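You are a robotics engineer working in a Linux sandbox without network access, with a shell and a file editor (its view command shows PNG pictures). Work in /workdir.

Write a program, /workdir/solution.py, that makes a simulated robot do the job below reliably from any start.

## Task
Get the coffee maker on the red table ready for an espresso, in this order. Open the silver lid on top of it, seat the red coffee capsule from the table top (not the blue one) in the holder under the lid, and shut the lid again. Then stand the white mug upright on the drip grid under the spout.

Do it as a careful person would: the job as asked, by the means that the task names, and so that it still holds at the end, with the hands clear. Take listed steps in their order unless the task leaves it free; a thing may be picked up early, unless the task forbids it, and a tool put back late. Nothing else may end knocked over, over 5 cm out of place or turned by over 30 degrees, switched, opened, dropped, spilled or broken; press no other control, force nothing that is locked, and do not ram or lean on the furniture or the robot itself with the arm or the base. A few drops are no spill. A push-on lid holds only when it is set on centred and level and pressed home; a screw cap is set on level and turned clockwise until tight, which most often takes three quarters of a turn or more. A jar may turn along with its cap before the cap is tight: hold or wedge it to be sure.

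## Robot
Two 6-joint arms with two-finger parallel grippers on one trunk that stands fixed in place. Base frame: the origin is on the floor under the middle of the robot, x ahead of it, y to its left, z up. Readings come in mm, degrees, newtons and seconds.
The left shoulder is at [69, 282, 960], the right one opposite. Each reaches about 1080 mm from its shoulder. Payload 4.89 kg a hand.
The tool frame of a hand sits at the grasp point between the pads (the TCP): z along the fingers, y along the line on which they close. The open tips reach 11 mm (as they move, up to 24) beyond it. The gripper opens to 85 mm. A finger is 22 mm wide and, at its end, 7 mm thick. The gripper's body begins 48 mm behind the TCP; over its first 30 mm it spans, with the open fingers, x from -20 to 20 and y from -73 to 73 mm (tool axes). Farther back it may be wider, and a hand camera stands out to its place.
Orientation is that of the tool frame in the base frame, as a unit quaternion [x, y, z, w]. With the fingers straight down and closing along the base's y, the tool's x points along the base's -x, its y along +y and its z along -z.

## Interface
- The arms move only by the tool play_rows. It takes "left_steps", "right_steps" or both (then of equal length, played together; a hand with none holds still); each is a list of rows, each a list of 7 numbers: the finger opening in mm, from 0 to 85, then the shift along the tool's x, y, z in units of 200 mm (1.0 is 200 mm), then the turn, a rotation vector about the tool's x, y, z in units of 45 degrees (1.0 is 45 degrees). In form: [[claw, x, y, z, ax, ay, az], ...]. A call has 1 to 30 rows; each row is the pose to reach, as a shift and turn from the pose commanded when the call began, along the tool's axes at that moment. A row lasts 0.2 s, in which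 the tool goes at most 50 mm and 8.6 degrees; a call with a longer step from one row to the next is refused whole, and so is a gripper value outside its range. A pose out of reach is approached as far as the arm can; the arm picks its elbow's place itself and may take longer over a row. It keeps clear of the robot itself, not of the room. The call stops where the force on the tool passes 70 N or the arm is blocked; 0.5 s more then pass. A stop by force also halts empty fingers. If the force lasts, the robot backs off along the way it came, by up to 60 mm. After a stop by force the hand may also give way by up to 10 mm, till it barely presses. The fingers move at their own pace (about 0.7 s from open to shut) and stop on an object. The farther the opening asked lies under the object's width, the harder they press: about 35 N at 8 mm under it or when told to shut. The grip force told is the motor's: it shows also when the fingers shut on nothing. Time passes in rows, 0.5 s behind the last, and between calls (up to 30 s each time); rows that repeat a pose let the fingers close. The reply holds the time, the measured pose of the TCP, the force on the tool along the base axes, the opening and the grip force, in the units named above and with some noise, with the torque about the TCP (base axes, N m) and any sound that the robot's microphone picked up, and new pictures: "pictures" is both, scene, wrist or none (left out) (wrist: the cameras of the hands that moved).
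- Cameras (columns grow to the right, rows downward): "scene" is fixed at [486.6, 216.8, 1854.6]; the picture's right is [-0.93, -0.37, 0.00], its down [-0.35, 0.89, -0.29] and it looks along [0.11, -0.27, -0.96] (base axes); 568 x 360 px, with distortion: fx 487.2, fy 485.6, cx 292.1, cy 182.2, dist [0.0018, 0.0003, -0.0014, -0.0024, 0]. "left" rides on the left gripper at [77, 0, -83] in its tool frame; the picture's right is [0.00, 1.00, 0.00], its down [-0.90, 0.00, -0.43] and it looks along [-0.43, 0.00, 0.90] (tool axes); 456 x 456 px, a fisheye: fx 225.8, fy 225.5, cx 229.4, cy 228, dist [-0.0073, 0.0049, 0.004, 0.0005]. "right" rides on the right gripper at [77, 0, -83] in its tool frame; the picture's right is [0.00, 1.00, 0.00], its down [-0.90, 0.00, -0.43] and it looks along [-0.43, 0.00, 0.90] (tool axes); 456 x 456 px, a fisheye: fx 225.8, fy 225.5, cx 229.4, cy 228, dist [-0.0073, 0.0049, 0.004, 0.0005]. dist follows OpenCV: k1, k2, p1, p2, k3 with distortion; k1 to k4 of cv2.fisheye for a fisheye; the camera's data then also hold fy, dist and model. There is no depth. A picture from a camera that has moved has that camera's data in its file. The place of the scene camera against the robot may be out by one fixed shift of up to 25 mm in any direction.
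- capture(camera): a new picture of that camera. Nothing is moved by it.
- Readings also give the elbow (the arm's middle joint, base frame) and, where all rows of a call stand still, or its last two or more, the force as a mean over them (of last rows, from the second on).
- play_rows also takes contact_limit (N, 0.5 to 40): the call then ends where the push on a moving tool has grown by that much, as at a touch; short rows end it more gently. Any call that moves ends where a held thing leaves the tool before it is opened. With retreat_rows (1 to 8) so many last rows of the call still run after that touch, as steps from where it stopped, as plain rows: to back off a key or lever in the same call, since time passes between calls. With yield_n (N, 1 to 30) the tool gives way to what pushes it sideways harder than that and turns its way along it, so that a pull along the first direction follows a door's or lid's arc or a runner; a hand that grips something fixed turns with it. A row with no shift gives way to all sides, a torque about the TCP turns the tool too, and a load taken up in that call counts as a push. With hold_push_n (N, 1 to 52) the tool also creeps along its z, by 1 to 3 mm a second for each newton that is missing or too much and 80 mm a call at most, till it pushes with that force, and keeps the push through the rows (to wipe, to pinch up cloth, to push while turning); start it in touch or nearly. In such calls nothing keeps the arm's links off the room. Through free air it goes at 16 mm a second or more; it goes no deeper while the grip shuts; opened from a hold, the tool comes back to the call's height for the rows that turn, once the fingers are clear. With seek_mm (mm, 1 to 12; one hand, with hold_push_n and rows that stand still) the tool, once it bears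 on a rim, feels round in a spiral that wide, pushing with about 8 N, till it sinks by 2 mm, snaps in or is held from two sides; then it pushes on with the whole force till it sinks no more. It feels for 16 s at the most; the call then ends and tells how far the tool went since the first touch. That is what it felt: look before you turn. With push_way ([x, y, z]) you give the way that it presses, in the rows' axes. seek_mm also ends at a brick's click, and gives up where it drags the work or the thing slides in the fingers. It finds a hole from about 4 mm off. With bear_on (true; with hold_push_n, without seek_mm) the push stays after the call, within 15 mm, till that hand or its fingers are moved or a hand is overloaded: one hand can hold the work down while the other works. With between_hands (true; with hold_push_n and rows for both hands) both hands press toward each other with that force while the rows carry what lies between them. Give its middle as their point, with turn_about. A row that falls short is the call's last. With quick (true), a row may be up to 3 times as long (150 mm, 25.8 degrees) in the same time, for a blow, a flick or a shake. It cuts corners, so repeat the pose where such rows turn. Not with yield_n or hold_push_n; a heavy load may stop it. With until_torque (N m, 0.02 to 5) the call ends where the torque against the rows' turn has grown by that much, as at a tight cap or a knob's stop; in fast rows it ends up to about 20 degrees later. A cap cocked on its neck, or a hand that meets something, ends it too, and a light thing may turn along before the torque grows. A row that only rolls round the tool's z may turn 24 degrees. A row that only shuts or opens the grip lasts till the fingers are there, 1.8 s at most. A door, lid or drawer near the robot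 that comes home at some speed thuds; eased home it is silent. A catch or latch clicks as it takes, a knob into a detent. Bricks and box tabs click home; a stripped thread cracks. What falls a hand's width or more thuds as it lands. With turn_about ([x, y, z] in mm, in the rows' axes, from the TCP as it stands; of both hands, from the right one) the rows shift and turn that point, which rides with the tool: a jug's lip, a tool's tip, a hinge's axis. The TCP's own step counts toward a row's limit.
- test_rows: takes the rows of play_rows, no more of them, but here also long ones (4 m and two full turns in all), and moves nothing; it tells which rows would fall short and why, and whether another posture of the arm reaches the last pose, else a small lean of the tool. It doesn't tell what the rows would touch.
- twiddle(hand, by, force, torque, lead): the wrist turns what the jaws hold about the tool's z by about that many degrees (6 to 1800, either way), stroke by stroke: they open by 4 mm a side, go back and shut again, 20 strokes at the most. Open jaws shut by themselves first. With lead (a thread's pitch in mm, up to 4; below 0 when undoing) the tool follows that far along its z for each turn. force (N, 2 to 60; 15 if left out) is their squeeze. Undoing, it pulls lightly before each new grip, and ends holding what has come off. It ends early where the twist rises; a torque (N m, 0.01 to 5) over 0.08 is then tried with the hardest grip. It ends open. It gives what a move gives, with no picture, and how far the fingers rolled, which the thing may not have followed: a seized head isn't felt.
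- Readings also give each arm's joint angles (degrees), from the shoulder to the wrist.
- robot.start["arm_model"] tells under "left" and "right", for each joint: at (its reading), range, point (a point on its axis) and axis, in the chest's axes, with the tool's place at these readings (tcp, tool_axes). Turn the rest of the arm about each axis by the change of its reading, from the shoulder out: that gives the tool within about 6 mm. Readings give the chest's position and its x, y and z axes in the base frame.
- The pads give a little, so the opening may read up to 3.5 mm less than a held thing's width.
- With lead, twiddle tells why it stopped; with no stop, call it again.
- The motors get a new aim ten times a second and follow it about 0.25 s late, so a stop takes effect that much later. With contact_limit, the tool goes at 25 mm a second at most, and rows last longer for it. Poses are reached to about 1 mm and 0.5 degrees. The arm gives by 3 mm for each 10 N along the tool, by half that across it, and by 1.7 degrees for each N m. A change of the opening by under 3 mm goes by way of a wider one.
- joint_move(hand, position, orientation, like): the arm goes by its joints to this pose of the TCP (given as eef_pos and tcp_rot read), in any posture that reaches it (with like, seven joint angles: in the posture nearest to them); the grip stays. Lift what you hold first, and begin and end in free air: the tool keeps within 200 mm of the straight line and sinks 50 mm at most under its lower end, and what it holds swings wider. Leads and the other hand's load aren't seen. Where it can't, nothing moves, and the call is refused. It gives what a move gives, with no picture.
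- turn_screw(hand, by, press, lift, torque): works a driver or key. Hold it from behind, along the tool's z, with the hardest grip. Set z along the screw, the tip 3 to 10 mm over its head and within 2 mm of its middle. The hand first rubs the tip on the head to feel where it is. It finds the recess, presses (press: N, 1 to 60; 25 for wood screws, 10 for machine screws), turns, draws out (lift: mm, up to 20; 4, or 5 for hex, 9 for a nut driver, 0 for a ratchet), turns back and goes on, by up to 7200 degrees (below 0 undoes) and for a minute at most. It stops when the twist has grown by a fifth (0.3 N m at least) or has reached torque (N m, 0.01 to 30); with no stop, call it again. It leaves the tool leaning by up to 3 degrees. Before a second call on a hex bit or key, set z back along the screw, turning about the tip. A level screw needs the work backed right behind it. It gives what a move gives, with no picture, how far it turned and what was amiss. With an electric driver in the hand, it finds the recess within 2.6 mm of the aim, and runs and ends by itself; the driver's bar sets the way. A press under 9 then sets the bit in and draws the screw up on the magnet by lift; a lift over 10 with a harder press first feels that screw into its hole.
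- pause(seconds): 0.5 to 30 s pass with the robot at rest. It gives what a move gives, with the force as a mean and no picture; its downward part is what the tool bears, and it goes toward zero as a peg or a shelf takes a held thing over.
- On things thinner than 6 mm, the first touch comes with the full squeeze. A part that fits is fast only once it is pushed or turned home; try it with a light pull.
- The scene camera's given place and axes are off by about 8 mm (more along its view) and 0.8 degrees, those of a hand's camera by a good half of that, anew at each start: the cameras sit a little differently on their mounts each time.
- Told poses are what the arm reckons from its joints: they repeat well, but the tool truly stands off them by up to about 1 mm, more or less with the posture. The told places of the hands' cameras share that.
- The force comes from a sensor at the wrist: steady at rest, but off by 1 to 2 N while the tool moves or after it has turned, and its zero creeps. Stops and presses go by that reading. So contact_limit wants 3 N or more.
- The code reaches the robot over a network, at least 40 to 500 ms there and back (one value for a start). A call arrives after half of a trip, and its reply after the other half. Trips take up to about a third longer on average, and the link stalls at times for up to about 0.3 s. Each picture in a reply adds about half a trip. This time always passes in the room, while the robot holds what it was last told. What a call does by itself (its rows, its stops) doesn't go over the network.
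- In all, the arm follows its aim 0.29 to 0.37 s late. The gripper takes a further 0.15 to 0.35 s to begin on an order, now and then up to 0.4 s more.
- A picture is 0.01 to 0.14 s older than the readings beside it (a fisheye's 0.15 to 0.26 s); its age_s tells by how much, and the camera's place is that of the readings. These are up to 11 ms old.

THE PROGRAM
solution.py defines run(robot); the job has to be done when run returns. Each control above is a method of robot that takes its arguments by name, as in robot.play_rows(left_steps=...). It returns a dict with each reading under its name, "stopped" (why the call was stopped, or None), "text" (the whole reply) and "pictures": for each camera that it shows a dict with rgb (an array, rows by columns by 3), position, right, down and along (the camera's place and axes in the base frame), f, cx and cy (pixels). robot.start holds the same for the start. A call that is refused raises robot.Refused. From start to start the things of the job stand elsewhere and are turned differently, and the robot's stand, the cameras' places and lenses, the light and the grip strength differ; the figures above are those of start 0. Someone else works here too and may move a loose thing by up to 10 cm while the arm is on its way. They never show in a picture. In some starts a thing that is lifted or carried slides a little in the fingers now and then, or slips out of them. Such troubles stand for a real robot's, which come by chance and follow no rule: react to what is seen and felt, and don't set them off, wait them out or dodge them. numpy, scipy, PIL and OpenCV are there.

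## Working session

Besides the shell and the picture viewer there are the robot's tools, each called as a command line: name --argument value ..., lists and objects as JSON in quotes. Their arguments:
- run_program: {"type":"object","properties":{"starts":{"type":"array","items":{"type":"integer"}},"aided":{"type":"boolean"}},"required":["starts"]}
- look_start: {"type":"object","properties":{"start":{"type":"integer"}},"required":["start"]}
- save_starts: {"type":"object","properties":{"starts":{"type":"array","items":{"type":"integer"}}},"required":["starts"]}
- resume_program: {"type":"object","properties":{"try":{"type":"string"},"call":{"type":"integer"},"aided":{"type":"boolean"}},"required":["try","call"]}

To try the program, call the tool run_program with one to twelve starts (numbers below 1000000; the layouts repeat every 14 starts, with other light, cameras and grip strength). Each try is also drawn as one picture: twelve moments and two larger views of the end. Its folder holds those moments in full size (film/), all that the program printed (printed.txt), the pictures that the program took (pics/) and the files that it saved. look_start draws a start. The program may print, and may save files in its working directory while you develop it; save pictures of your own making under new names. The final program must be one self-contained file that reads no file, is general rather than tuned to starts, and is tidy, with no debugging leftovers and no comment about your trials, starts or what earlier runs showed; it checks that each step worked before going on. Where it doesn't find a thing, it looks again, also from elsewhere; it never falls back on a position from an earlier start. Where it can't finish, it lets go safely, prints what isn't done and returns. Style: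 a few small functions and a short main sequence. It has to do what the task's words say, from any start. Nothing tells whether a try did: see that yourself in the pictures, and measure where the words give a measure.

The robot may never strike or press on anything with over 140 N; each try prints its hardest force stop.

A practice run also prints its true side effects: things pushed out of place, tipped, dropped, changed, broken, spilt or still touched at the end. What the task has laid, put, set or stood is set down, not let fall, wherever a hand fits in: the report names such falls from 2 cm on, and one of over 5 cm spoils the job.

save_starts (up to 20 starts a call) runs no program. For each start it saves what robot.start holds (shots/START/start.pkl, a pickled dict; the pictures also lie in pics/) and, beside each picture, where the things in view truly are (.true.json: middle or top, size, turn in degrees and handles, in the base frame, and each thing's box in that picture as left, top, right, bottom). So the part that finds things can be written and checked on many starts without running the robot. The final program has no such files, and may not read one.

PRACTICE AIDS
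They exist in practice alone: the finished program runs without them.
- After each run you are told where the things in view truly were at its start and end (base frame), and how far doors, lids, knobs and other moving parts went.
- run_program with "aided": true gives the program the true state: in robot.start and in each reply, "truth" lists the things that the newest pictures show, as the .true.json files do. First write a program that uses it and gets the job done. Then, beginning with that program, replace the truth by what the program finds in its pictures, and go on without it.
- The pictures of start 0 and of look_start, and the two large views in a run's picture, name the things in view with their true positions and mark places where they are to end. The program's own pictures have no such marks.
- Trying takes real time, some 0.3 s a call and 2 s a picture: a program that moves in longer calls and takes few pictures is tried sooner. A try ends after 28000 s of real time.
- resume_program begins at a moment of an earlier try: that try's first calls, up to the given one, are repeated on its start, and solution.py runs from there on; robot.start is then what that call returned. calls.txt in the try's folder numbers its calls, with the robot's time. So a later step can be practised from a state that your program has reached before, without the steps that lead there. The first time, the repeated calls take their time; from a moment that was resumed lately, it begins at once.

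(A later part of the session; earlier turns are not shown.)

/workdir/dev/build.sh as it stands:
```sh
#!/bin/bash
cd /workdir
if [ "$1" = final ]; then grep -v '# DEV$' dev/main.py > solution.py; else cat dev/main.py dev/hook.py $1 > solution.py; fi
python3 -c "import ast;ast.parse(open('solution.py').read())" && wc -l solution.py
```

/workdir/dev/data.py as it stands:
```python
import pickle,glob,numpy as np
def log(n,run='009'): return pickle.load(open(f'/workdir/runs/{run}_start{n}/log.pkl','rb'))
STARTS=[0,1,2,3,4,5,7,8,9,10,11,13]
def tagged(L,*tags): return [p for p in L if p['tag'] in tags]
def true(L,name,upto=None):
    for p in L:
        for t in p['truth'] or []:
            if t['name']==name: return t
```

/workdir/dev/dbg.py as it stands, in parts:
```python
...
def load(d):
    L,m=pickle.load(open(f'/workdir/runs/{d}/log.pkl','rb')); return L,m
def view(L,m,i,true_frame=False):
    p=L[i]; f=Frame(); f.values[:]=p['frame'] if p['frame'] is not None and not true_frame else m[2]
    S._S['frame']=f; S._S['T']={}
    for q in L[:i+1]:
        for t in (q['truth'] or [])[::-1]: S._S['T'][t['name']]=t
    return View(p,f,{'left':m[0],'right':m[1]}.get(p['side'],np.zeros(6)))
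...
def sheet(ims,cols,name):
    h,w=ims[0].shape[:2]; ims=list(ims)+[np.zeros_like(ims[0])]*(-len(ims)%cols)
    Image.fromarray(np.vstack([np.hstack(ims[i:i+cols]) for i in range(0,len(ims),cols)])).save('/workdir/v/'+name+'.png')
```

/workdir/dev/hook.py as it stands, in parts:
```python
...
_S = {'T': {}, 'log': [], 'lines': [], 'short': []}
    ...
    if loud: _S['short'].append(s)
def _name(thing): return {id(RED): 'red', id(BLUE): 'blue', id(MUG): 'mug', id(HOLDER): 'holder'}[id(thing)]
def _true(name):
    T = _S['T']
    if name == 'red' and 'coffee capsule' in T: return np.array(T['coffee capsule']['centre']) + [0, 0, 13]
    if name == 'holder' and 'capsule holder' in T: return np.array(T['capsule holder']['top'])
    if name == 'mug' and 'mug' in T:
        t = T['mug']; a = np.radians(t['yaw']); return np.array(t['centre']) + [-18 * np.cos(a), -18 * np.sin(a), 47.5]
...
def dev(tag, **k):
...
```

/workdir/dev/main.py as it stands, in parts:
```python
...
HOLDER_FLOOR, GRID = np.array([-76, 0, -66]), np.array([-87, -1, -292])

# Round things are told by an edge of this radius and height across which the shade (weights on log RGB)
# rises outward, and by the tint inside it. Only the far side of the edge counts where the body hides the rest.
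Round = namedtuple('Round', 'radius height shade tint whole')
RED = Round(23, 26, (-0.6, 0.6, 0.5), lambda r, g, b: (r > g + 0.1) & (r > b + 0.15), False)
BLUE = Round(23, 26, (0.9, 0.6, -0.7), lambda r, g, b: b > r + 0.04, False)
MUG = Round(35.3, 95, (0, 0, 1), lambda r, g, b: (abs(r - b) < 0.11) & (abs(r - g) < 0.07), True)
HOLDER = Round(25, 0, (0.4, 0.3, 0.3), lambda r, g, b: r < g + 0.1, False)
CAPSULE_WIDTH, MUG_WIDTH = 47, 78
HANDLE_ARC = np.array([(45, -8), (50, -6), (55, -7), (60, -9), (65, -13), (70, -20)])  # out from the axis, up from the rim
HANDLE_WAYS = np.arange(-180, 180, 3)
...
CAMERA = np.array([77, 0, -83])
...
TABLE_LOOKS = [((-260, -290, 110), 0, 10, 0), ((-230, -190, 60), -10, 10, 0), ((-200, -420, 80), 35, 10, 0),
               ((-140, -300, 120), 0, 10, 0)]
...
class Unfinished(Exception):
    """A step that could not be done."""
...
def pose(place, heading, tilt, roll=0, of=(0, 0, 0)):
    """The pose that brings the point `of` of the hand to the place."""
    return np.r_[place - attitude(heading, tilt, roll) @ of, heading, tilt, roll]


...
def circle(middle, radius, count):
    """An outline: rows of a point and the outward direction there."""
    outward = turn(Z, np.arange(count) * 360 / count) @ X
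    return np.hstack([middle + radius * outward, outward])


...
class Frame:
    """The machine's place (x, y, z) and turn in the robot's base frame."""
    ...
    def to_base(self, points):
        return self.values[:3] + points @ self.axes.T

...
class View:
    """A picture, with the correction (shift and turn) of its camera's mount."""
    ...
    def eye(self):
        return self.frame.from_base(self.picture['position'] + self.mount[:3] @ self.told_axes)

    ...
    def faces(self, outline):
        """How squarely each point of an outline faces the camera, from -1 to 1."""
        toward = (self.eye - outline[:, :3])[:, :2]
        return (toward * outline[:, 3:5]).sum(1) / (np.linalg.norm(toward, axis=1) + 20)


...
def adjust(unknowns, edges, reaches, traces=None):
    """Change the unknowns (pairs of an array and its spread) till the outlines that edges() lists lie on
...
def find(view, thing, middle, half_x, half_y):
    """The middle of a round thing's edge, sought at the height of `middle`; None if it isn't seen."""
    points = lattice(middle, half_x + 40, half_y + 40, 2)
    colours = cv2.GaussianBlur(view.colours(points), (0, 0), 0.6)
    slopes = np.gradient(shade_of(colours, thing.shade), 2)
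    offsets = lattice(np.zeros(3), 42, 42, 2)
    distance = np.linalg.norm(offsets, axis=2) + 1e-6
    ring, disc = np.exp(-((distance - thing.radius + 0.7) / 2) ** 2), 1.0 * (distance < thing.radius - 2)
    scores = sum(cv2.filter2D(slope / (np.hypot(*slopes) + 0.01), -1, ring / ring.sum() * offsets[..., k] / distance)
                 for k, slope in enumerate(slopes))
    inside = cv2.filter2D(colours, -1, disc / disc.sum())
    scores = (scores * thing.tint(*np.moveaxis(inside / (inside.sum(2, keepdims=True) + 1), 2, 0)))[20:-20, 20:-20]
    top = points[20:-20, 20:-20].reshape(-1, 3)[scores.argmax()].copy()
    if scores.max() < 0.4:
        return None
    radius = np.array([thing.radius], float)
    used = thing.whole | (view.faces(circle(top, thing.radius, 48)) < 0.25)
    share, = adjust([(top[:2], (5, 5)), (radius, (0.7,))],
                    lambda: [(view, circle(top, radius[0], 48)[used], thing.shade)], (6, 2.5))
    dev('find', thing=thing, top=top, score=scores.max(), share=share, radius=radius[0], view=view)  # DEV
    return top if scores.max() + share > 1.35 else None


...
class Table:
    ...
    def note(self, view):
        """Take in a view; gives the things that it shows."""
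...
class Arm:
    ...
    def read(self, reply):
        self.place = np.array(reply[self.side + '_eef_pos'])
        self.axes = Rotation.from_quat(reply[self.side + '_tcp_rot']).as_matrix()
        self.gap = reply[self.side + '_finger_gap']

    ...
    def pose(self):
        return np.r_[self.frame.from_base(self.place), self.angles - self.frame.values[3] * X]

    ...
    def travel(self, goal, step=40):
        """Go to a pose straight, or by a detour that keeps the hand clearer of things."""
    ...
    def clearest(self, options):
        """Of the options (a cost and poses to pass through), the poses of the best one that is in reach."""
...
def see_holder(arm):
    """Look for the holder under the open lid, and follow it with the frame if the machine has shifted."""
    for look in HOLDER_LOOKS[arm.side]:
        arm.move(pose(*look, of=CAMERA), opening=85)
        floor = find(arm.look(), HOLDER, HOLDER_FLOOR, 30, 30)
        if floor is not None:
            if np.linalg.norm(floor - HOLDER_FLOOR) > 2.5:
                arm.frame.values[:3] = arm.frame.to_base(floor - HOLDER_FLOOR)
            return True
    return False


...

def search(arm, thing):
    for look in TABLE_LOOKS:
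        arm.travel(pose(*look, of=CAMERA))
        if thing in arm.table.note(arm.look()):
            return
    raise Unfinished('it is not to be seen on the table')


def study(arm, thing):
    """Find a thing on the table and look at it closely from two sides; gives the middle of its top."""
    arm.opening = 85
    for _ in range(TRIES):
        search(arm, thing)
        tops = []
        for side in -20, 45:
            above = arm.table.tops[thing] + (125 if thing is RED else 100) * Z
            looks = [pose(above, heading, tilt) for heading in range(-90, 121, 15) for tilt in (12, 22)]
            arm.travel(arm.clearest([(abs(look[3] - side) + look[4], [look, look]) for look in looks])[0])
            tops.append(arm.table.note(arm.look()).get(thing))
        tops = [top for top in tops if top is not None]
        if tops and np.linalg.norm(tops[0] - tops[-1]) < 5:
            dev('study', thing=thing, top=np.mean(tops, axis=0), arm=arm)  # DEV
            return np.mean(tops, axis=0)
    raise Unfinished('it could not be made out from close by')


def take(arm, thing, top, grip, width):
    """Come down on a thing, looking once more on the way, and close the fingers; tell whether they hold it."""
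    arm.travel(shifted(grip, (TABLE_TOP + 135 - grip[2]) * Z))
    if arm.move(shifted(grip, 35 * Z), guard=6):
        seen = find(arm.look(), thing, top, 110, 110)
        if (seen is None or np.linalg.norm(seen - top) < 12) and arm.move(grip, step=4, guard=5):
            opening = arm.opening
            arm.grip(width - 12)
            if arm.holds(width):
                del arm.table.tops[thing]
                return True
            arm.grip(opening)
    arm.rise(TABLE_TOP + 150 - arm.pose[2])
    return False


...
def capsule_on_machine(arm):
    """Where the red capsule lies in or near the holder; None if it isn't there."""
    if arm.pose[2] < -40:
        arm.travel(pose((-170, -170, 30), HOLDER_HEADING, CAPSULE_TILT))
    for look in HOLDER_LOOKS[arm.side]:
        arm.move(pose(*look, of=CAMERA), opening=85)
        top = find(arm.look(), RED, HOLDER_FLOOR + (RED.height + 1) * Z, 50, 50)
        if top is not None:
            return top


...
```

View /workdir/v/a.png

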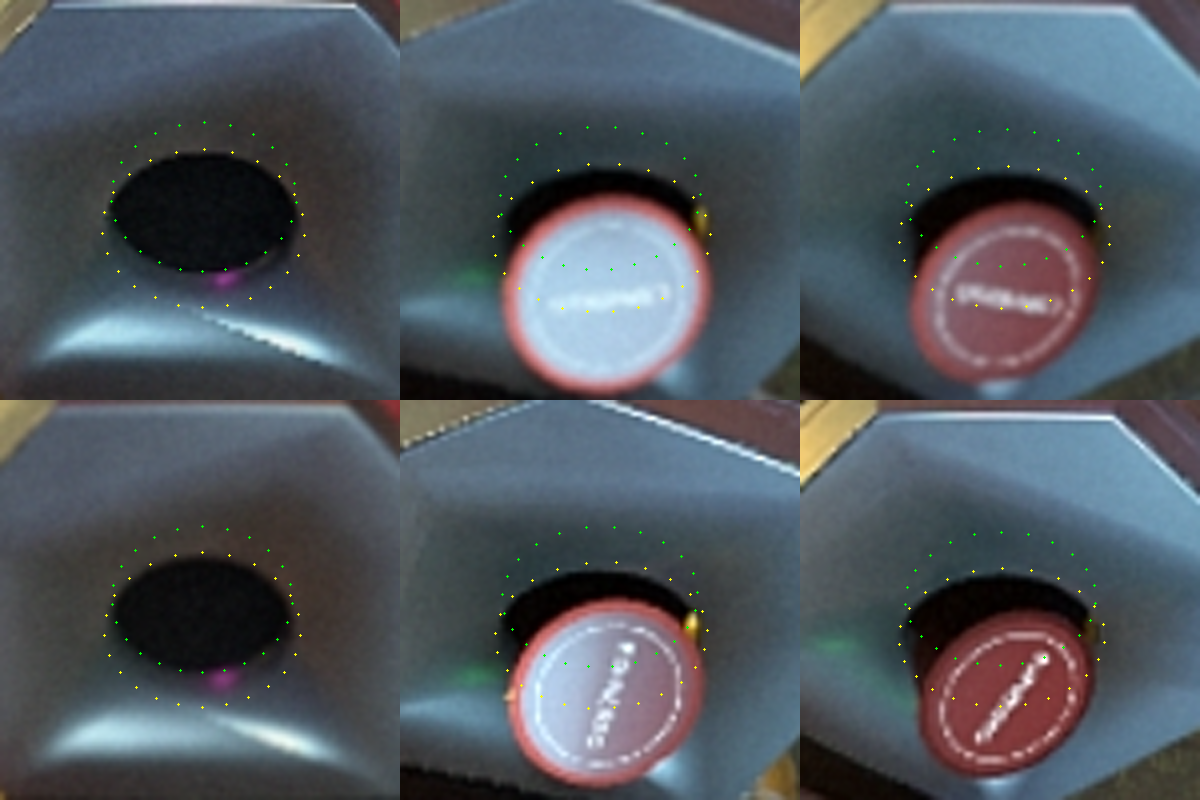

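```bash
cd /workdir/dev; cat > t21.py <<'E'
from dbg import *
from data import *
import collections
print(collections.Counter(p['tag'] for p in log(0)))
ims=[]
for d in '011_start0','011_start6':
    L,m=load(d)
    for i in 12,13,14:
        ims.append(L[i]['rgb'])
sheet(ims,3,'a')
M=pickle.load(open('mounts.pkl','rb')); print(type(M), list(M.items())[0])
E
python3 t21.py
```

```text
Counter({'capHeld': 5, 'calR': 4, 'mugHeld': 4, 'mugHeld2': 4, 'calL': 3, 'closing': 3, 'mugTop': 2, 'table': 1, 'ajar': 1, 'ajar2': 1, 'open': 1, 'capTop': 1, 'capPre': 1, 'capAt': 1, 'capGrip': 1, 'capIn': 1, 'seated': 1, 'seatedL': 1, 'pressed': 1, 'shut': 1, 'mugPre': 1, 'mugGrip': 1, 'mugSide': 1, 'mugGrip2': 1, 'mugOut': 1, 'mugEnd': 1, 'end': 1})
<class 'dict'> (0, array([ 0.5,  4. ,  4.8,  0.1,  0.1,  0.1, -0.6, -1.7, -1.1,  0.2,  0.1, -0. ]))
```

View /workdir/v/a.png

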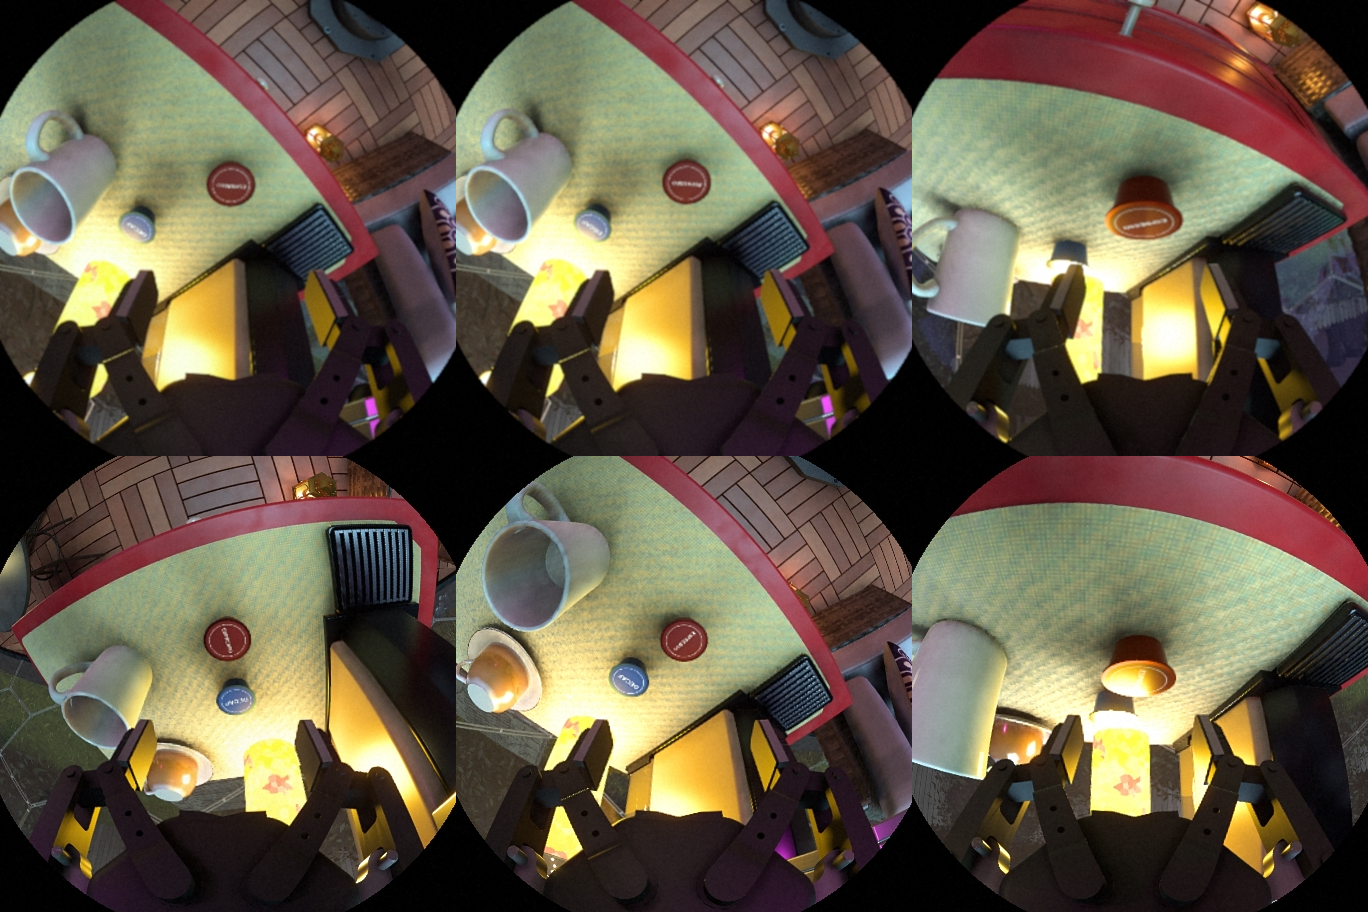

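```bash
cd /workdir/dev; python3 - <<'E'
s=open('main.py').read()
a=s.index("# Round things are told"); b=s.index("CAPSULE_WIDTH, MUG_WIDTH")
s=s[:a]+'''# Round things are told by an edge of this radius and height across which the shade (weights on log RGB)
# rises outward, and by the tint inside it. The near side of the edge is higher by `step`, or doesn't count.
Round = namedtuple('Round', 'radius height step shade tint')
RED = Round(23, 26, None, (-0.6, 0.6, 0.5), lambda r, g, b: (r > g + 0.1) & (r > b + 0.1))
BLUE = Round(23, 26, None, (0.9, 0.6, -0.7), lambda r, g, b: b > r + 0.04)
MUG = Round(35.3, 95, 0, (0, 0, 1), lambda r, g, b: (abs(r - b) < 0.11) & (abs(r - g) < 0.07))
HOLDER = Round(25, 7, 14, (0.4, 0.3, 0.3), lambda r, g, b: r < g + 0.1)
SEATED = Round(23, 27, None, (-1.2, 0.7, 0.5), lambda r, g, b: r > g - 0.05)
'''+s[b:]
s=s.replace('''    radius = np.array([thing.radius], float)
    used = thing.whole | (view.faces(circle(top, thing.radius, 48)) < 0.25)
    share, = adjust([(top[:2], (5, 5)), (radius, (0.7,))],
                    lambda: [(view, circle(top, radius[0], 48)[used], thing.shade)], (6, 2.5))
''','''    radius, facing = np.array([thing.radius], float), view.faces(circle(top, thing.radius, 48))
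    used = (thing.step is not None) | (facing < 0.25)
    steps = np.clip(3 * facing, -1, 1)[:, None] * (thing.step or 0) / 2 * Z
    share, = adjust([(top[:2], (5, 5)), (radius, (0.7,))],
                    lambda: [(view, circle(top + steps, radius[0], 48)[used], thing.shade)], (6, 2.5))
''')
open('main.py','w').write(s)
h=open('hook.py').read()
h=h.replace("id(HOLDER): 'holder'}","id(HOLDER): 'holder', id(SEATED): 'red'}").replace("np.array(T['capsule holder']['top'])","np.array(T['capsule holder']['top']) + [0, 0, 7]")
open('hook.py','w').write(h)
E
./build.sh; cat >> dbg.py <<'E'
import data
_M=pickle.load(open('/workdir/dev/mounts.pkl','rb'))
def old(n,tag):
    L=data.log(n); piv=np.array(data.true(L,'coffee maker lid')['pivot'],float); out=[]
    for i,p in enumerate(L):
        if p['tag']==tag:
            f=Frame(); f.values[:3]=piv; T={}
            for q in L[:i+1]:
                for t in (q['truth'] or [])[::-1]: T[t['name']]=t
            side=p.get('side') or p.get('cam')
            v=View(p,f,_M[n][:6] if side=='left' else _M[n][6:]); v.T=T; out.append(v)
    return out
def use(v):
    S._S['frame']=v.frame; S._S['lines'].clear()
    if hasattr(v,'T'): S._S['T']=v.T
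def last(): return [l[8:] for l in S._S['lines']]
E
cat > t22.py <<'E'
from dbg import *
print(data.log(0)[0].keys())
for n in data.STARTS:
    for tag,th in ('open',HOLDER),('open',SEATED),('seated',SEATED),('seatedL',SEATED),('seated',HOLDER):
        for v in old(n,tag):
            use(v); find(v,th,HOLDER_FLOOR+th.height*Z,40,40); print(n,tag,v.eye.round(),[l[5:-7] for l in last()])
for d in '011_start0','011_start6':
    L,m=load(d)
    for i,th in (10,HOLDER),(10,SEATED),(15,SEATED),(16,SEATED):
        v=view(L,m,i,True); use(v); find(v,th,HOLDER_FLOOR+th.height*Z,40,40); print(d,i,last())
E
python3 t22.py | sort -k2,2 -s
```

```text
832 solution.py
dict_keys(['position', 'right', 'down', 'along', 'f', 'cx', 'cy', 'fy', 'dist', 'model', 'age_s', 'rgb', 'tcp', 'R', 'gap', 'side', 'tag', 'truth'])
011_start0 10 ['find holder [-75.6  -0.2 -59. ] score 0.82 share 0.94 r 25.0 OK err [-0.1  0.   1. ] pic -1']
011_start0 10 []
011_start6 10 ['find holder [-75.7  -0.6 -59. ] score 0.81 share 0.96 r 24.6 OK err [ 0.6 -0.9 -0.9] pic -1']
011_start6 10 []
011_start0 15 ['find red [-80.8  -1.  -39. ] score 0.45 share 0.23 r 23.5 no err [-11.3  -1.8  -5. ] pic -1']
011_start6 15 ['find red [-55.2   8.1 -39. ] score 0.43 share 0.63 r 22.4 no err [16.1  6.7 -5.9] pic -1']
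011_start0 16 ['find red [-97.9  -5.7 -39. ] score 0.52 share 0.35 r 23.5 no err [-28.4  -6.6  -5. ] pic -1']
011_start6 16 ['find red [-76.   1. -39.] score 0.62 share 0.53 r 22.1 no err [-4.7 -0.3 -5.9] pic -1']
0 open [-220.    1.  129.] ['holder [-75.3   0.1 -59. ] score 0.80 share 0.96 r 24.8 OK err [0.7 0.1 0. ]']
0 open [-220.    1.  129.] []
1 open [-221.   -4.  129.] ['holder [-75.1   0.2 -59. ] score 0.80 share 0.94 r 24.9 OK err [0.9 0.2 0. ]']
1 open [-221.   -4.  129.] []
2 open [-230.    1.  136.] ['holder [-75.8   0.  -59. ] score 0.82 share 0.83 r 25.0 OK err [0.2 0.  0. ]']
2 open [-230.    1.  136.] ['red [-108.9   12.7  -39. ] score 0.50 share 0.12 r 23.1 no err [  1.1 207.7 238. ]']
3 open [-226.    5.  135.] ['holder [-75.4  -0.1 -59. ] score 0.80 share 0.94 r 24.3 OK err [ 0.6 -0.1  0. ]']
3 open [-226.    5.  135.] []
4 open [-228.    2.  130.] ['holder [-75.3  -0.1 -59. ] score 0.80 share 0.96 r 24.7 OK err [ 0.7 -0.1  0. ]']
4 open [-228.    2.  130.] []
5 open [-222.    3.  126.] ['holder [-75.6   0.  -59. ] score 0.77 share 0.94 r 24.4 OK err [0.4 0.  0. ]']
5 open [-222.    3.  126.] []
7 open [-227.    2.  129.] ['holder [-75.4  -0.4 -59. ] score 0.81 share 0.94 r 24.7 OK err [ 0.6 -0.4  0. ]']
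7 open [-227.    2.  129.] []
8 open [-224.   -1.  129.] ['holder [-75.6  -0.1 -59. ] score 0.75 share 0.94 r 24.8 OK err [ 0.4 -0.1  0. ]']
8 open [-224.   -1.  129.] []
9 open [-223.   -0.  131.] ['holder [-75.3  -0.4 -59. ] score 0.82 share 0.94 r 24.6 OK err [ 0.7 -0.4  0. ]']
9 open [-223.   -0.  131.] []
10 open [-226.    5.  127.] ['holder [-75.   -0.2 -59. ] score 0.82 share 0.94 r 24.7 OK err [ 1.  -0.2  0. ]']
10 open [-226.    5.  127.] []
11 open [-235.    4.  134.] ['holder [-74.4  -1.  -59. ] score 0.83 share 0.96 r 24.7 OK err [ 1.6 -1.   0. ]']
11 open [-235.    4.  134.] []
13 open [-221.   -1.  132.] ['holder [-75.   -0.3 -59. ] score 0.83 share 0.94 r 24.8 OK err [ 1.  -0.3  0. ]']
13 open [-221.   -1.  132.] []
0 seated [-241.  -67.   93.] ['red [-75.4   1.5 -39. ] score 0.82 share 0.97 r 22.5 OK err [-1.4  0.5  1. ]']
0 seated [-241.  -67.   93.] ['holder [-91.8  -0.6 -59. ] score 0.56 share 0.25 r 27.1 no err [-15.8  -0.6   0. ]']
1 seated [-239.  -69.   93.] ['red [-75.3  -0.  -39. ] score 0.79 share 1.00 r 22.6 OK err [-0.3  1.   1. ]']
1 seated [-239.  -69.   93.] ['holder [-90.5 -10.9 -59. ] score 0.57 share 0.17 r 25.8 no err [-14.5 -10.9   0. ]']
2 seated [-240.  -67.   99.] ['red [-75.5   0.2 -39. ] score 0.60 share 1.00 r 23.4 OK err [0.5 0.2 1. ]']
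2 seated [-240.  -67.   99.] ['holder [-92.8  -5.1 -59. ] score 0.56 share 0.29 r 25.9 no err [-16.8  -5.1   0. ]']
3 seated [-240.  -66.   90.] ['red [-76.2   0.1 -39. ] score 0.83 share 1.00 r 22.5 OK err [-1.2  0.1  1. ]']
3 seated [-240.  -66.   90.] ['holder [-90.7  -5.5 -59. ] score 0.57 share 0.19 r 26.7 no err [-14.7  -5.5   0. ]']
4 seated [-237.  -68.   91.] ['red [-75.9  -1.  -39. ] score 0.83 share 0.97 r 22.3 OK err [-0.9  0.   1. ]']
4 seated [-237.  -68.   91.] ['holder [-87.4 -24.1 -59. ] score 0.55 share 0.27 r 24.9 no err [-11.4 -24.1   0. ]']
5 seated [-234.  -66.   91.] ['red [-74.1   0.9 -39. ] score 0.85 share 1.00 r 22.6 OK err [ 0.9 -0.1  1. ]']
5 seated [-234.  -66.   91.] ['holder [-89.2  -7.3 -59. ] score 0.55 share 0.21 r 26.7 no err [-13.2  -7.3   0. ]']
7 seated [-241.  -69.   94.] ['red [-76.5   0.3 -39. ] score 0.79 share 1.00 r 22.9 OK err [-0.5 -0.7  1. ]']
7 seated [-241.  -69.   94.] ['holder [-89.7  -7.9 -59. ] score 0.58 share 0.25 r 27.0 no err [-13.7  -7.9   0. ]']
9 seated [-240.  -66.   96.] ['red [-75.3   0.7 -39. ] score 0.83 share 0.97 r 22.6 OK err [0.7 0.7 1. ]']
9 seated [-240.  -66.   96.] ['holder [-90.6  -5.7 -59. ] score 0.55 share 0.19 r 26.6 no err [-14.6  -5.7   0. ]']
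10 seated [-244.  -71.   95.] ['red [-75.6  -0.3 -39. ] score 0.80 share 1.00 r 22.7 OK err [ 0.4 -0.3  1. ]']
10 seated [-244.  -71.   95.] ['holder [-89.1  -7.7 -59. ] score 0.55 share 0.29 r 26.8 no err [-13.1  -7.7   0. ]']
11 seated [-238.  -61.   93.] ['red [-76.3  -0.2 -39. ] score 0.80 share 0.80 r 22.4 OK err [-0.3 -0.2  1. ]']
11 seated [-238.  -61.   93.] ['holder [-83.4 -21.  -59. ] score 0.53 share 0.31 r 26.9 no err [ -7.4 -21.    0. ]']
13 seated [-239.  -63.   98.] ['red [-75.9   0.9 -39. ] score 0.83 share 1.00 r 22.5 OK err [ 0.1 -0.1  1. ]']
13 seated [-239.  -63.   98.] ['holder [-90.7  -2.8 -59. ] score 0.54 share 0.40 r 26.9 no err [-14.7  -2.8   0. ]']
0 seatedL [-219.    0.  129.] ['red [-75.1   1.  -39. ] score 0.79 share 1.00 r 22.8 OK err [-1.1 -0.   1. ]']
1 seatedL [-220.   -3.  128.] ['red [-75.7  -0.4 -39. ] score 0.81 share 1.00 r 22.8 OK err [-0.7  0.6  1. ]']
2 seatedL [-230.    2.  136.] ['red [-77.5   0.4 -39. ] score 0.61 share 1.00 r 23.4 OK err [-1.5  0.4  1. ]']
3 seatedL [-225.    5.  135.] ['red [-76.6   0.3 -39. ] score 0.81 share 1.00 r 22.8 OK err [-1.6  0.3  1. ]']
4 seatedL [-228.    1.  129.] ['red [-76.2  -0.3 -39. ] score 0.83 share 1.00 r 22.6 OK err [-1.2  0.7  1. ]']
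5 seatedL [-221.    3.  126.] ['red [-76.1   1.2 -39. ] score 0.80 share 0.97 r 22.6 OK err [-1.1  0.2  1. ]']
7 seatedL [-227.    2.  129.] ['red [-76.6   0.5 -39. ] score 0.75 share 1.00 r 23.0 OK err [-0.6 -0.5  1. ]']
8 seatedL [-223.   -0.  130.] []
9 seatedL [-223.   -1.  133.] ['red [-77.2   0.6 -39. ] score 0.79 share 1.00 r 22.8 OK err [-1.2  0.6  1. ]']
10 seatedL [-226.    3.  128.] ['red [-76.4   0.4 -39. ] score 0.84 share 1.00 r 22.7 OK err [-0.4  0.4  1. ]']
11 seatedL [-237.    2.  134.] ['red [-76.6  -0.6 -39. ] score 0.78 share 1.00 r 22.7 OK err [-0.6 -0.6  1. ]']
13 seatedL [-222.   -0.  131.] ['red [-77.    0.9 -39. ] score 0.79 share 1.00 r 22.8 OK err [-1.  -0.1  1. ]']
```

```bash
cd /workdir/dev; python3 - <<'E'
s=open('main.py').read()
s=s.replace('''        floor = find(arm.look(), HOLDER, HOLDER_FLOOR, 30, 30)
        if floor is not None:
            if np.linalg.norm(floor - HOLDER_FLOOR) > 2.5:
                arm.frame.values[:3] = arm.frame.to_base(floor - HOLDER_FLOOR)
            return True
''','''        expected = HOLDER_FLOOR + HOLDER.height * Z
        seen = find(arm.look(), HOLDER, expected, 30, 30)
        if seen is not None:
            if np.linalg.norm(seen - expected) > 2.5:
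                arm.frame.values[:3] = arm.frame.to_base(seen - expected)
            return True
''')
s=s.replace("find(arm.look(), RED, HOLDER_FLOOR + (RED.height + 1) * Z, 50, 50)","find(arm.look(), SEATED, HOLDER_FLOOR + SEATED.height * Z, 50, 50)")
a=s.index("def search(arm"); b=s.index("def take(arm")
s=s[:a]+'''def study(arm, thing):
    """Find a thing on the table and make sure of it from close by; gives the middle of its top."""
    table, arm.opening = arm.table, 85
    for look in TABLE_LOOKS:
        arm.travel(pose(*look, of=CAMERA))
        if thing not in table.note(arm.look()):
            continue
        for side in 20, 60:
            before = table.tops[thing]
            looks = [pose(before + 115 * Z, heading, tilt) for heading in range(-60, 91, 15) for tilt in (12, 22)]
            arm.travel(arm.clearest([(5 * abs(look[3] - side) + look[4], [look, look]) for look in looks])[0])
            if thing in table.note(arm.look()) and np.linalg.norm(table.tops[thing] - before) < 5:
                dev('study', thing=thing, top=table.tops[thing], arm=arm)  # DEV
                return table.tops[thing]
    raise Unfinished('it is not to be seen on the table')


'''+s[b:]
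open('main.py','w').write(s)
E
./build.sh
```

```text
824 solution.py
```

run_program --starts '[0,6,8]' --aided true

```text
start 0: the program ran to its end; ended at 261 s after 104 calls; force stops 0; side effects: none; picture: runs/012_start0/film.png
truly, at the start (base frame, mm): coffee maker lid middle [728.0, 135.0, 1003.0], turned to -0.0 degrees (shut 0.0, open 100.0); coffee capsule middle [717.0, -11.0, 734.0], turned -49.0 degrees; mug middle [803.0, -152.0, 769.0], turned -140.0 degrees; coffee maker cup stand top [708.0, 134.0, 732.0], turned -90.0 degrees
truly, at the end (base frame, mm): coffee maker lid middle [727.0, 135.0, 1004.0], turned to 0.9 degrees (shut 0.0, open 100.0); mug middle [715.0, 150.0, 780.0], turned 67.0 degrees; coffee maker cup stand top [708.0, 134.0, 732.0], turned -90.0 degrees
truly, parts that move: coffee maker lid turns from 0 (shut) to 100 (open) degrees: -0 at the start, -0 to 97 on the way, 0.9 at the end; lungo button slides from 0 (shut) to 2 (open) mm: -0 at the start, -0 to -0 on the way, -0 at the end; espresso button slides from 0 (shut) to 2 (open) mm: -0 at the start, -0 to -0 on the way, -0 at the end; yellow bottle lamp button slides from 0 (shut) to 2 (open) mm: -0 at the start, -0 to -0 on the way, -0 at the end; upper red drawer slides from 0 (shut) to 240 (open) mm: 0 at the start, 0 to 0 on the way, 0 at the end; lower red drawer slides from 0 (shut) to 240 (open) mm: 0 at the start, 0 to 0 on the way, 0 at the end
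cal [-0.4  0.5  0.8  0.3] | red [ -79. -146.] [-0.4  0.4] | lid 1.2 True [-0.5  0.4  0.9  0.3] 0.9 | mug [  21. -275.] [-0.1  0.5] h -141 -140.0 | mug [ -88. -279.] [-0.3  0.7] h 75 72.0

start 6: the program ran to its end; ended at 284 s after 104 calls; force stops 0; side effects: none; picture: runs/012_start6/film.png
truly, at the start (base frame, mm): coffee maker lid middle [828.0, 235.0, 1003.0], turned to -0.0 degrees (shut 0.0, open 100.0); coffee capsule middle [852.0, 61.0, 734.0], turned -1.0 degrees; mug middle [853.0, -92.0, 769.0], turned -129.0 degrees; coffee maker cup stand top [808.0, 234.0, 732.0], turned -90.0 degrees
truly, at the end (base frame, mm): coffee maker lid middle [828.0, 235.0, 1004.0], turned to 0.9 degrees (shut 0.0, open 100.0); mug middle [816.0, 250.0, 780.0], turned 64.0 degrees
truly, parts that move: coffee maker lid turns from 0 (shut) to 100 (open) degrees: -0 at the start, -0 to 97.8 on the way, 0.9 at the end; espresso button slides from 0 (shut) to 2 (open) mm: -0 at the start, -0 to -0 on the way, -0 at the end; lungo button slides from 0 (shut) to 2 (open) mm: -0 at the start, -0 to -0 on the way, -0 at the end; yellow bottle lamp button slides from 0 (shut) to 2 (open) mm: -0 at the start, -0 to -0 on the way, -0 at the end; upper red drawer slides from 0 (shut) to 240 (open) mm: 0 at the start, 0 to 0 on the way, 0 at the end; lower red drawer slides from 0 (shut) to 240 (open) mm: 0 at the start, 0 to 0 on the way, 0 at the end
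cal [ 0.3 -0.8 -0.9 -0.3] | red [ -41. -174.] [ 1.  -0.7] | lid 1.2 True [ 0.3 -0.8 -0.9 -0.3] 0.9 | mug [ -28. -313.] [ 1.1 -0.4] h -129 -129.0 | mug [ -87. -310.] [ 1.  -0.4] h 75 70.0

start 8: the program ran to its end; ended at 275 s after 105 calls; force stops 0; side effects: none; picture: runs/012_start8/film.png
truly, at the start (base frame, mm): coffee maker lid middle [828.0, 135.0, 1003.0], turned to -0.0 degrees (shut 0.0, open 100.0); coffee capsule middle [793.0, -81.0, 734.0], turned 112.0 degrees; mug middle [844.0, -244.0, 769.0], turned -94.0 degrees; coffee maker cup stand top [808.0, 134.0, 732.0], turned -90.0 degrees
truly, at the end (base frame, mm): coffee maker lid middle [827.0, 135.0, 1004.0], turned to 0.9 degrees (shut 0.0, open 100.0); mug middle [814.0, 150.0, 780.0], turned 66.0 degrees; coffee maker cup stand top [808.0, 134.0, 732.0], turned -90.0 degrees
truly, parts that move: coffee maker lid turns from 0 (shut) to 100 (open) degrees: -0 at the start, -0 to 97.2 on the way, 0.9 at the end; espresso button slides from 0 (shut) to 2 (open) mm: -0 at the start, -0 to -0 on the way, -0 at the end; lungo button slides from 0 (shut) to 2 (open) mm: -0 at the start, -0 to -0 on the way, -0 at the end; yellow bottle lamp button slides from 0 (shut) to 2 (open) mm: -0 at the start, -0 to -0 on the way, -0 at the end; upper red drawer slides from 0 (shut) to 240 (open) mm: 0 at the start, 0 to 0 on the way, 0 at the end; lower red drawer slides from 0 (shut) to 240 (open) mm: 0 at the start, 0 to 0 on the way, 0 at the end
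cal [-0.5 -0.1  0.3 -0.3] | red [-100. -216.] [0.4 0.2] | lid 0.9 True [-1.2 -0.4  0.4 -0.3] 1.0 | mug [ -46. -360.] [0.9 0.4] h -99 -94.0 | mug [ -87. -361.] [0.7 1.1] h 72 68.0
```

```bash
cd /workdir; sed -n '/DONE open/,$p' runs/012_start8/trace.txt | cut -c1-200 | sed 's/stopped in row/STOP/; s/(right hand).*//' | grep -v 'find blue'
```

```text
  111 DONE open the lid
  113   move right [-169.2 -290.    42.2    0.    10.     0. ] off [ 0.6 -0.   0.5] gap 85.2 F [-0.5, -0.6, 0.2] guard None 
  113   find red [-100.3 -215.7 -277. ] score 0.82 share 1.00 r 23.0 OK err [0.1 0.7 0.3] pic 11
  113   find mug [ -47.9 -360.4 -208. ] score 0.80 share 1.00 r 35.2 OK err [-0.6  0.8 -0.2] pic 11
  113   clearest [-100.3 -215.7 -162.    15.    12.     0. ] [-100.3 -215.7 -162.    15.    12.     0. ] cost 0
  117   move right [-100.5 -215.7 -162.3   15.    12.     0. ] off [-0.2  0.1 -0.3] gap 85.2 F [-1.2, -0.6, 0.0] guard None 
  117   find red [ -99.9 -216.3 -277. ] score 0.72 share 1.00 r 22.9 OK err [0.4 0.2 0.3] pic 12
  117   find mug [ -47.4 -361.  -208. ] score 0.80 share 1.00 r 35.6 OK err [-0.1  0.2 -0.2] pic 12
  117 red [-100. -216.] [0.4 0.2]
  117   clearest [-103.7 -216.9 -268.6   10.    37.     0. ] [-103.7 -216.9 -168.6   10.    37.     0. ] cost 88
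  120   move right [-103.6 -217.5 -167.8   10.    37.     0. ] off [ 0.1 -0.5  0.2] gap 68.0 F [-2.7, -1.8, -0.2] guard None 
  124   move right [-103.9 -217.6 -233.8   10.    37.     0. ] off [-0.2 -0.6 -0.2] gap 68.0 F [0.2, 0.5, -0.2] guard 6 
  124   find red [-122.5 -221.5 -277. ] score 0.56 share 0.25 r 23.0 no err [-22.2  -4.9   0.3] pic 13
  128   move right [-103.8 -216.1 -268.2   10.    37.     0. ] off [-0.1  0.9  0.4] gap 68.0 F [-0.3, -0.4, 0.8] guard 5 
  129   grip right 35 46.0
  132   move right [-103.1 -217.7 -168.5   10.    37.     0. ] off [ 0.6 -0.7  0.1] gap 46.0 F [0.2, -0.2, 0.3] guard None  held [13.3 -0.4 22.3] tilt 1
  136   move right [ -95.5 -170.4    0.5   14.    37.     0. ] off [-0.8  0.5  0.1] gap 46.0 F [0.4, -0.2, -0.1] guard None  held [12.6 -0.9 22.8] tilt 1
  144   move right [-93.9  -0.9   0.3  14.   37.    0. ] off [ 0.8  0.  -0.1] gap 46.0 F [-0.1, -0.3, 0.3] guard 8  held [13.2 -0.4 23.3] tilt 1
  146   move right [-79.9  -1.4  -3.4  14.   37.    0. ] off [-0.2 -0.5  0.2] gap 46.0 F [-0.5, -1.1, -0.2] guard 8  held [13.6 -0.6 23.5] tilt 1
  148   move right [-79.1  -0.8 -23.8  14.   37.    0. ] off [ 0.6  0.1 -0.2] gap 46.0 F [0.8, 0.6, -0.1] guard 5  held [13.  -0.4 23.4] tilt 1
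  150   move right [-80.   -0.7 -26.4  14.   37.    0. ] off [-0.3  0.2 15.2] gap 46.0 F [-0.2, -0.6, 0.4] guard 4 STOP 5 
  151   grip right 60 59.6
  153   move right [-89.5  -0.6  13.3  14.   37.    0. ] off [ 0.5  0.  -0.4] gap 60.0 F [0.0, 0.0, -0.8] guard None 
  155   move right [-126.4  -25.1   58.7   22.    28.     0. ] off [-0.6 -0.2  0.8] gap 85.2 F [-0.3, 0.9, -0.4] guard None 
  155   find red [-76.1   0.3 -39. ] score 0.83 share 1.00 r 22.6 OK err [0.4 0.6 1.3] pic 14
  158   move right [-249.5 -329.8  100.8    0.    10.     0. ] off [0.5 0.2 0.8] gap 85.2 F [1.7, 1.3, -0.7] guard None 
  158 DONE seat the red capsule
  162   move left [ 21.6  -0.1 199.    0.   32.    0. ] off [-0.  -0.1 -0.2] gap 0.0 F [-1.4, 0.5, 1.1] guard None 
  165   move left [ 37.3  -0.2 149.3   0.   32.    0. ] off [ 0.7 -0.2  0.1] gap 0.0 F [0.1, -0.1, 0.0] guard 6 
  175   move left [-123.5    0.2   49.     0.     7.     0. ] off [0.5 0.2 0.4] gap 0.0 F [-0.9, 0.4, 1.3] guard 12 
  179   move left [-128.1   -0.2   29.9    0.     5.6    0. ] off [ 1.2 -0.2 12.6] gap 0.0 F [-0.4, 0.2, 0.8] guard 8 STOP 15 (left hand): the force on the tool changed by as much as was ask
  181   move left [-128.1   -0.3   89.7    0.     5.6    0. ] off [ 0.  -0.1 -0.2] gap 0.0 F [-0.6, 0.0, -0.3] guard None 
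  182   move left [-110.4   -0.3  132.3    0.    10.     0. ] off [-0.7 -0.3  0.6] gap 85.2 F [-0.7, 0.1, -0.2] guard None 
  182   top [0.99]
  182 lid 0.9 True [-1.2 -0.4  0.4 -0.3] 1.0
  186   move left [-328.9  150.8  170.     0.    15.     0. ] off [1.1 0.8 0. ] gap 85.2 F [-0.6, 0.0, -0.6] guard None 
  186 DONE shut the lid
  188   move right [-170.  -290.2   41.3    0.    10.     0. ] off [-0.3 -0.2 -0.3] gap 85.2 F [1.7, 1.1, -0.5] guard None 
  188   find red [ 140. -316. -277.] score 0.54 share 0.29 r 23.0 no err [ 212.3 -317.  -236.6] pic 16
  188   find mug [ -47.1 -360.2 -208. ] score 0.80 share 1.00 r 35.2 OK err [-0.2  0.7 -0.1] pic 16
  188   clearest [ -47.1 -360.2  -93.    15.    12.     0. ] [ -47.1 -360.2  -93.    15.    12.     0. ] cost 0
  191   move right [ -47.3 -359.2  -93.4   15.    12.     0. ] off [-0.2  1.  -0.4] gap 85.2 F [0.7, 1.3, -0.9] guard None 
  191   find red [ 147.3 -356.  -277. ] score 0.52 share 0.14 r 23.0 no err [ 219.4 -357.1 -236.6] pic 17
  191   find mug [ -45.9 -360.5 -208. ] score 0.79 share 0.94 r 36.1 OK err [ 0.9  0.4 -0.1] pic 17
  191 mug [ -46. -360.] [0.9 0.4] h -99 -94.0
  191   clearest [ -45.9 -360.5 -170.   -80.     0.     0. ] [ -87. -360. -170.   89.    0.    0.] cost 272
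  197   move right [ -45.8 -361.1 -167.5  -80.     0.     0. ] off [ 0.1 -0.7  0.5] gap 85.2 F [3.6, 0.3, 2.0] guard None 
  199   move right [ -45.7 -360.4 -185.3  -80.     0.     0. ] off [ 0.2  0.  -0.3] gap 85.2 F [-0.4, -0.1, -0.2] guard 6 
  199   find mug [ -46.5 -361.5 -208. ] score 0.75 share 0.81 r 36.4 OK err [ 0.3 -0.6 -0.1] pic 18
  202   move right [ -46.1 -360.2 -219.8  -80.     0.     0. ] off [-0.2  0.2  0.2] gap 85.2 F [0.0, 0.6, -0.3] guard 5 
  204   grip right 66 79.2
  206   move right [ -45.9 -360.5 -202.2  -80.     0.     0. ] off [ 0.  -0.1 -0.2] gap 79.2 F [0.4, 0.5, -3.3] guard None  held [-17.6  -4.4  35.3] tilt 1
  211   move right [ -86.4 -359.8 -202.1    1.1    0.     0. ] off [ 0.6  0.2 -0.1] gap 79.2 F [-1.3, 0.3, -4.5] guard 12  held [-17.2  -5.6  38.3] tilt 1
  215   move right [ -87.3 -360.2 -202.1   89.     0.     0. ] off [-0.3 -0.2 -0.1] gap 78.8 F [-1.7, 1.7, -6.6] guard 12  held [-16.5  -5.7  39.2] tilt 1
  216   move right [ -87.3 -360.6 -212.1   89.     0.     0. ] off [ 0.  -0.4 -0.1] gap 78.8 F [0.1, -0.2, -2.3] guard 5  held [-16.3  -5.9  39.4] tilt 1
  218   move right [ -87.4 -360.1 -216.    89.     0.     0. ] off [-0.1  0.1 14. ] gap 78.8 F [0.2, -0.5, -1.4] guard 4 STOP 4 
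  219   grip right 85 85.2
  222   move right [ -87.5 -359.8 -146.    89.     0.     0. ] off [-0.3  0.2 -0.1] gap 85.2 F [0.2, 0.4, 0.0] guard None 
  226   move right [-169.3 -290.8   42.2    0.    10.     0. ] off [ 0.4 -0.8  0.6] gap 85.2 F [0.8, -1.9, 2.5] guard None 
  226   find red [ 139.5 -322.1 -277. ] score 0.53 share 0.10 r 23.1 no err [ 211.8 -323.2 -236.6] pic 19
  226   find mug [ -88.6 -360.5 -208. ] score 0.79 share 1.00 r 35.4 OK err [-0.8  1.3 -0.1] pic 19
  226   clearest [ -88.6 -360.5  -93.    15.    12.     0. ] [ -88.6 -360.5  -93.    15.    12.     0. ] cost 0
  230   move right [ -89.3 -360.8  -93.8   15.    12.     0. ] off [-0.7 -0.3 -0.8] gap 85.2 F [0.1, -1.8, 2.3] guard None 
  230   find red [ 143.9 -319.5 -277. ] score 0.47 share 0.20 r 23.0 no err [ 216.2 -320.6 -236.6] pic 20
  230   find mug [ -87.1 -360.6 -208. ] score 0.80 share 1.00 r 36.1 OK err [ 0.7  1.1 -0.1] pic 20
  230 mug [ -87. -361.] [0.7 1.1] h 72 68.0
  234   move right [ -90.2 -362.  -167.5   27.    62.     0. ] off [-0.4  0.   0.5] gap 85.2 F [-3.5, -4.1, 3.2] guard None 
  236   move right [ -89.6 -362.3 -189.1   27.    62.     0. ] off [ 0.2 -0.3 -0.1] gap 85.2 F [0.3, 0.4, 0.8] guard 6 
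  239   move right [ -89.7 -362.2 -223.8   27.    62.     0. ] off [ 0.1 -0.2  0.2] gap 85.2 F [0.3, -0.1, -0.7] guard 5 
  241   grip right 66 79.2
  248   move right [ -99.7 -235.9 -203.5   26.    62.     0. ] off [ 0.5  0.5 -0.5] gap 79.2 F [-0.5, -0.6, -3.6] guard 10  held [20.9 11.3 28.6] tilt 0
  254   move right [-110.2 -122.1 -203.7   25.    62.     0. ] off [-0.4  0.2 -0.7] gap 79.2 F [0.8, 0.4, -2.4] guard 10  held [20.4 11.3 29. ] tilt 1
  260   move right [ -89.7   -2.5 -202.6   25.    62.     0. ] off [-0.  -0.2  0.4] gap 79.2 F [0.1, 0.1, -2.8] guard 6  held [20.5 10.8 29. ] tilt 0
  262   move right [ -89.5   -2.8 -205.2   25.    62.     0. ] off [ 0.2 -0.5 -0.2] gap 79.2 F [-0.8, 0.2, -2.6] guard 5  held [21.1 10.9 29.1] tilt 0
  264   move right [ -89.4   -1.7 -213.    25.    62.     0. ] off [ 0.3  0.6 10. ] gap 79.2 F [0.1, 0.6, -1.8] guard 4 STOP 7 
  265   grip right 85 85.2
  266   grip right 85 85.2
  268   move right [-171.6  -40.  -212.9   25.    62.     0. ] off [-0.5 -0.3  0.1] gap 85.2 F [0.5, 0.4, 0.5] guard None 
  271   move right [-209.8  -58.1  -62.3   25.    25.     0. ] off [ 0.2 -0.5  0.4] gap 85.2 F [2.5, 1.7, -1.1] guard None 
  271   find mug [ -86.7   -0.6 -197. ] score 0.78 share 0.92 r 35.0 OK err [ 0.4  0.9 -0.1] pic 22
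  275   move right [-250.2 -330.4   99.3    0.    10.     0. ] off [-0.2 -0.4 -0.7] gap 85.2 F [3.8, 3.6, -1.3] guard None 
  275 DONE stand the mug on the grid
```

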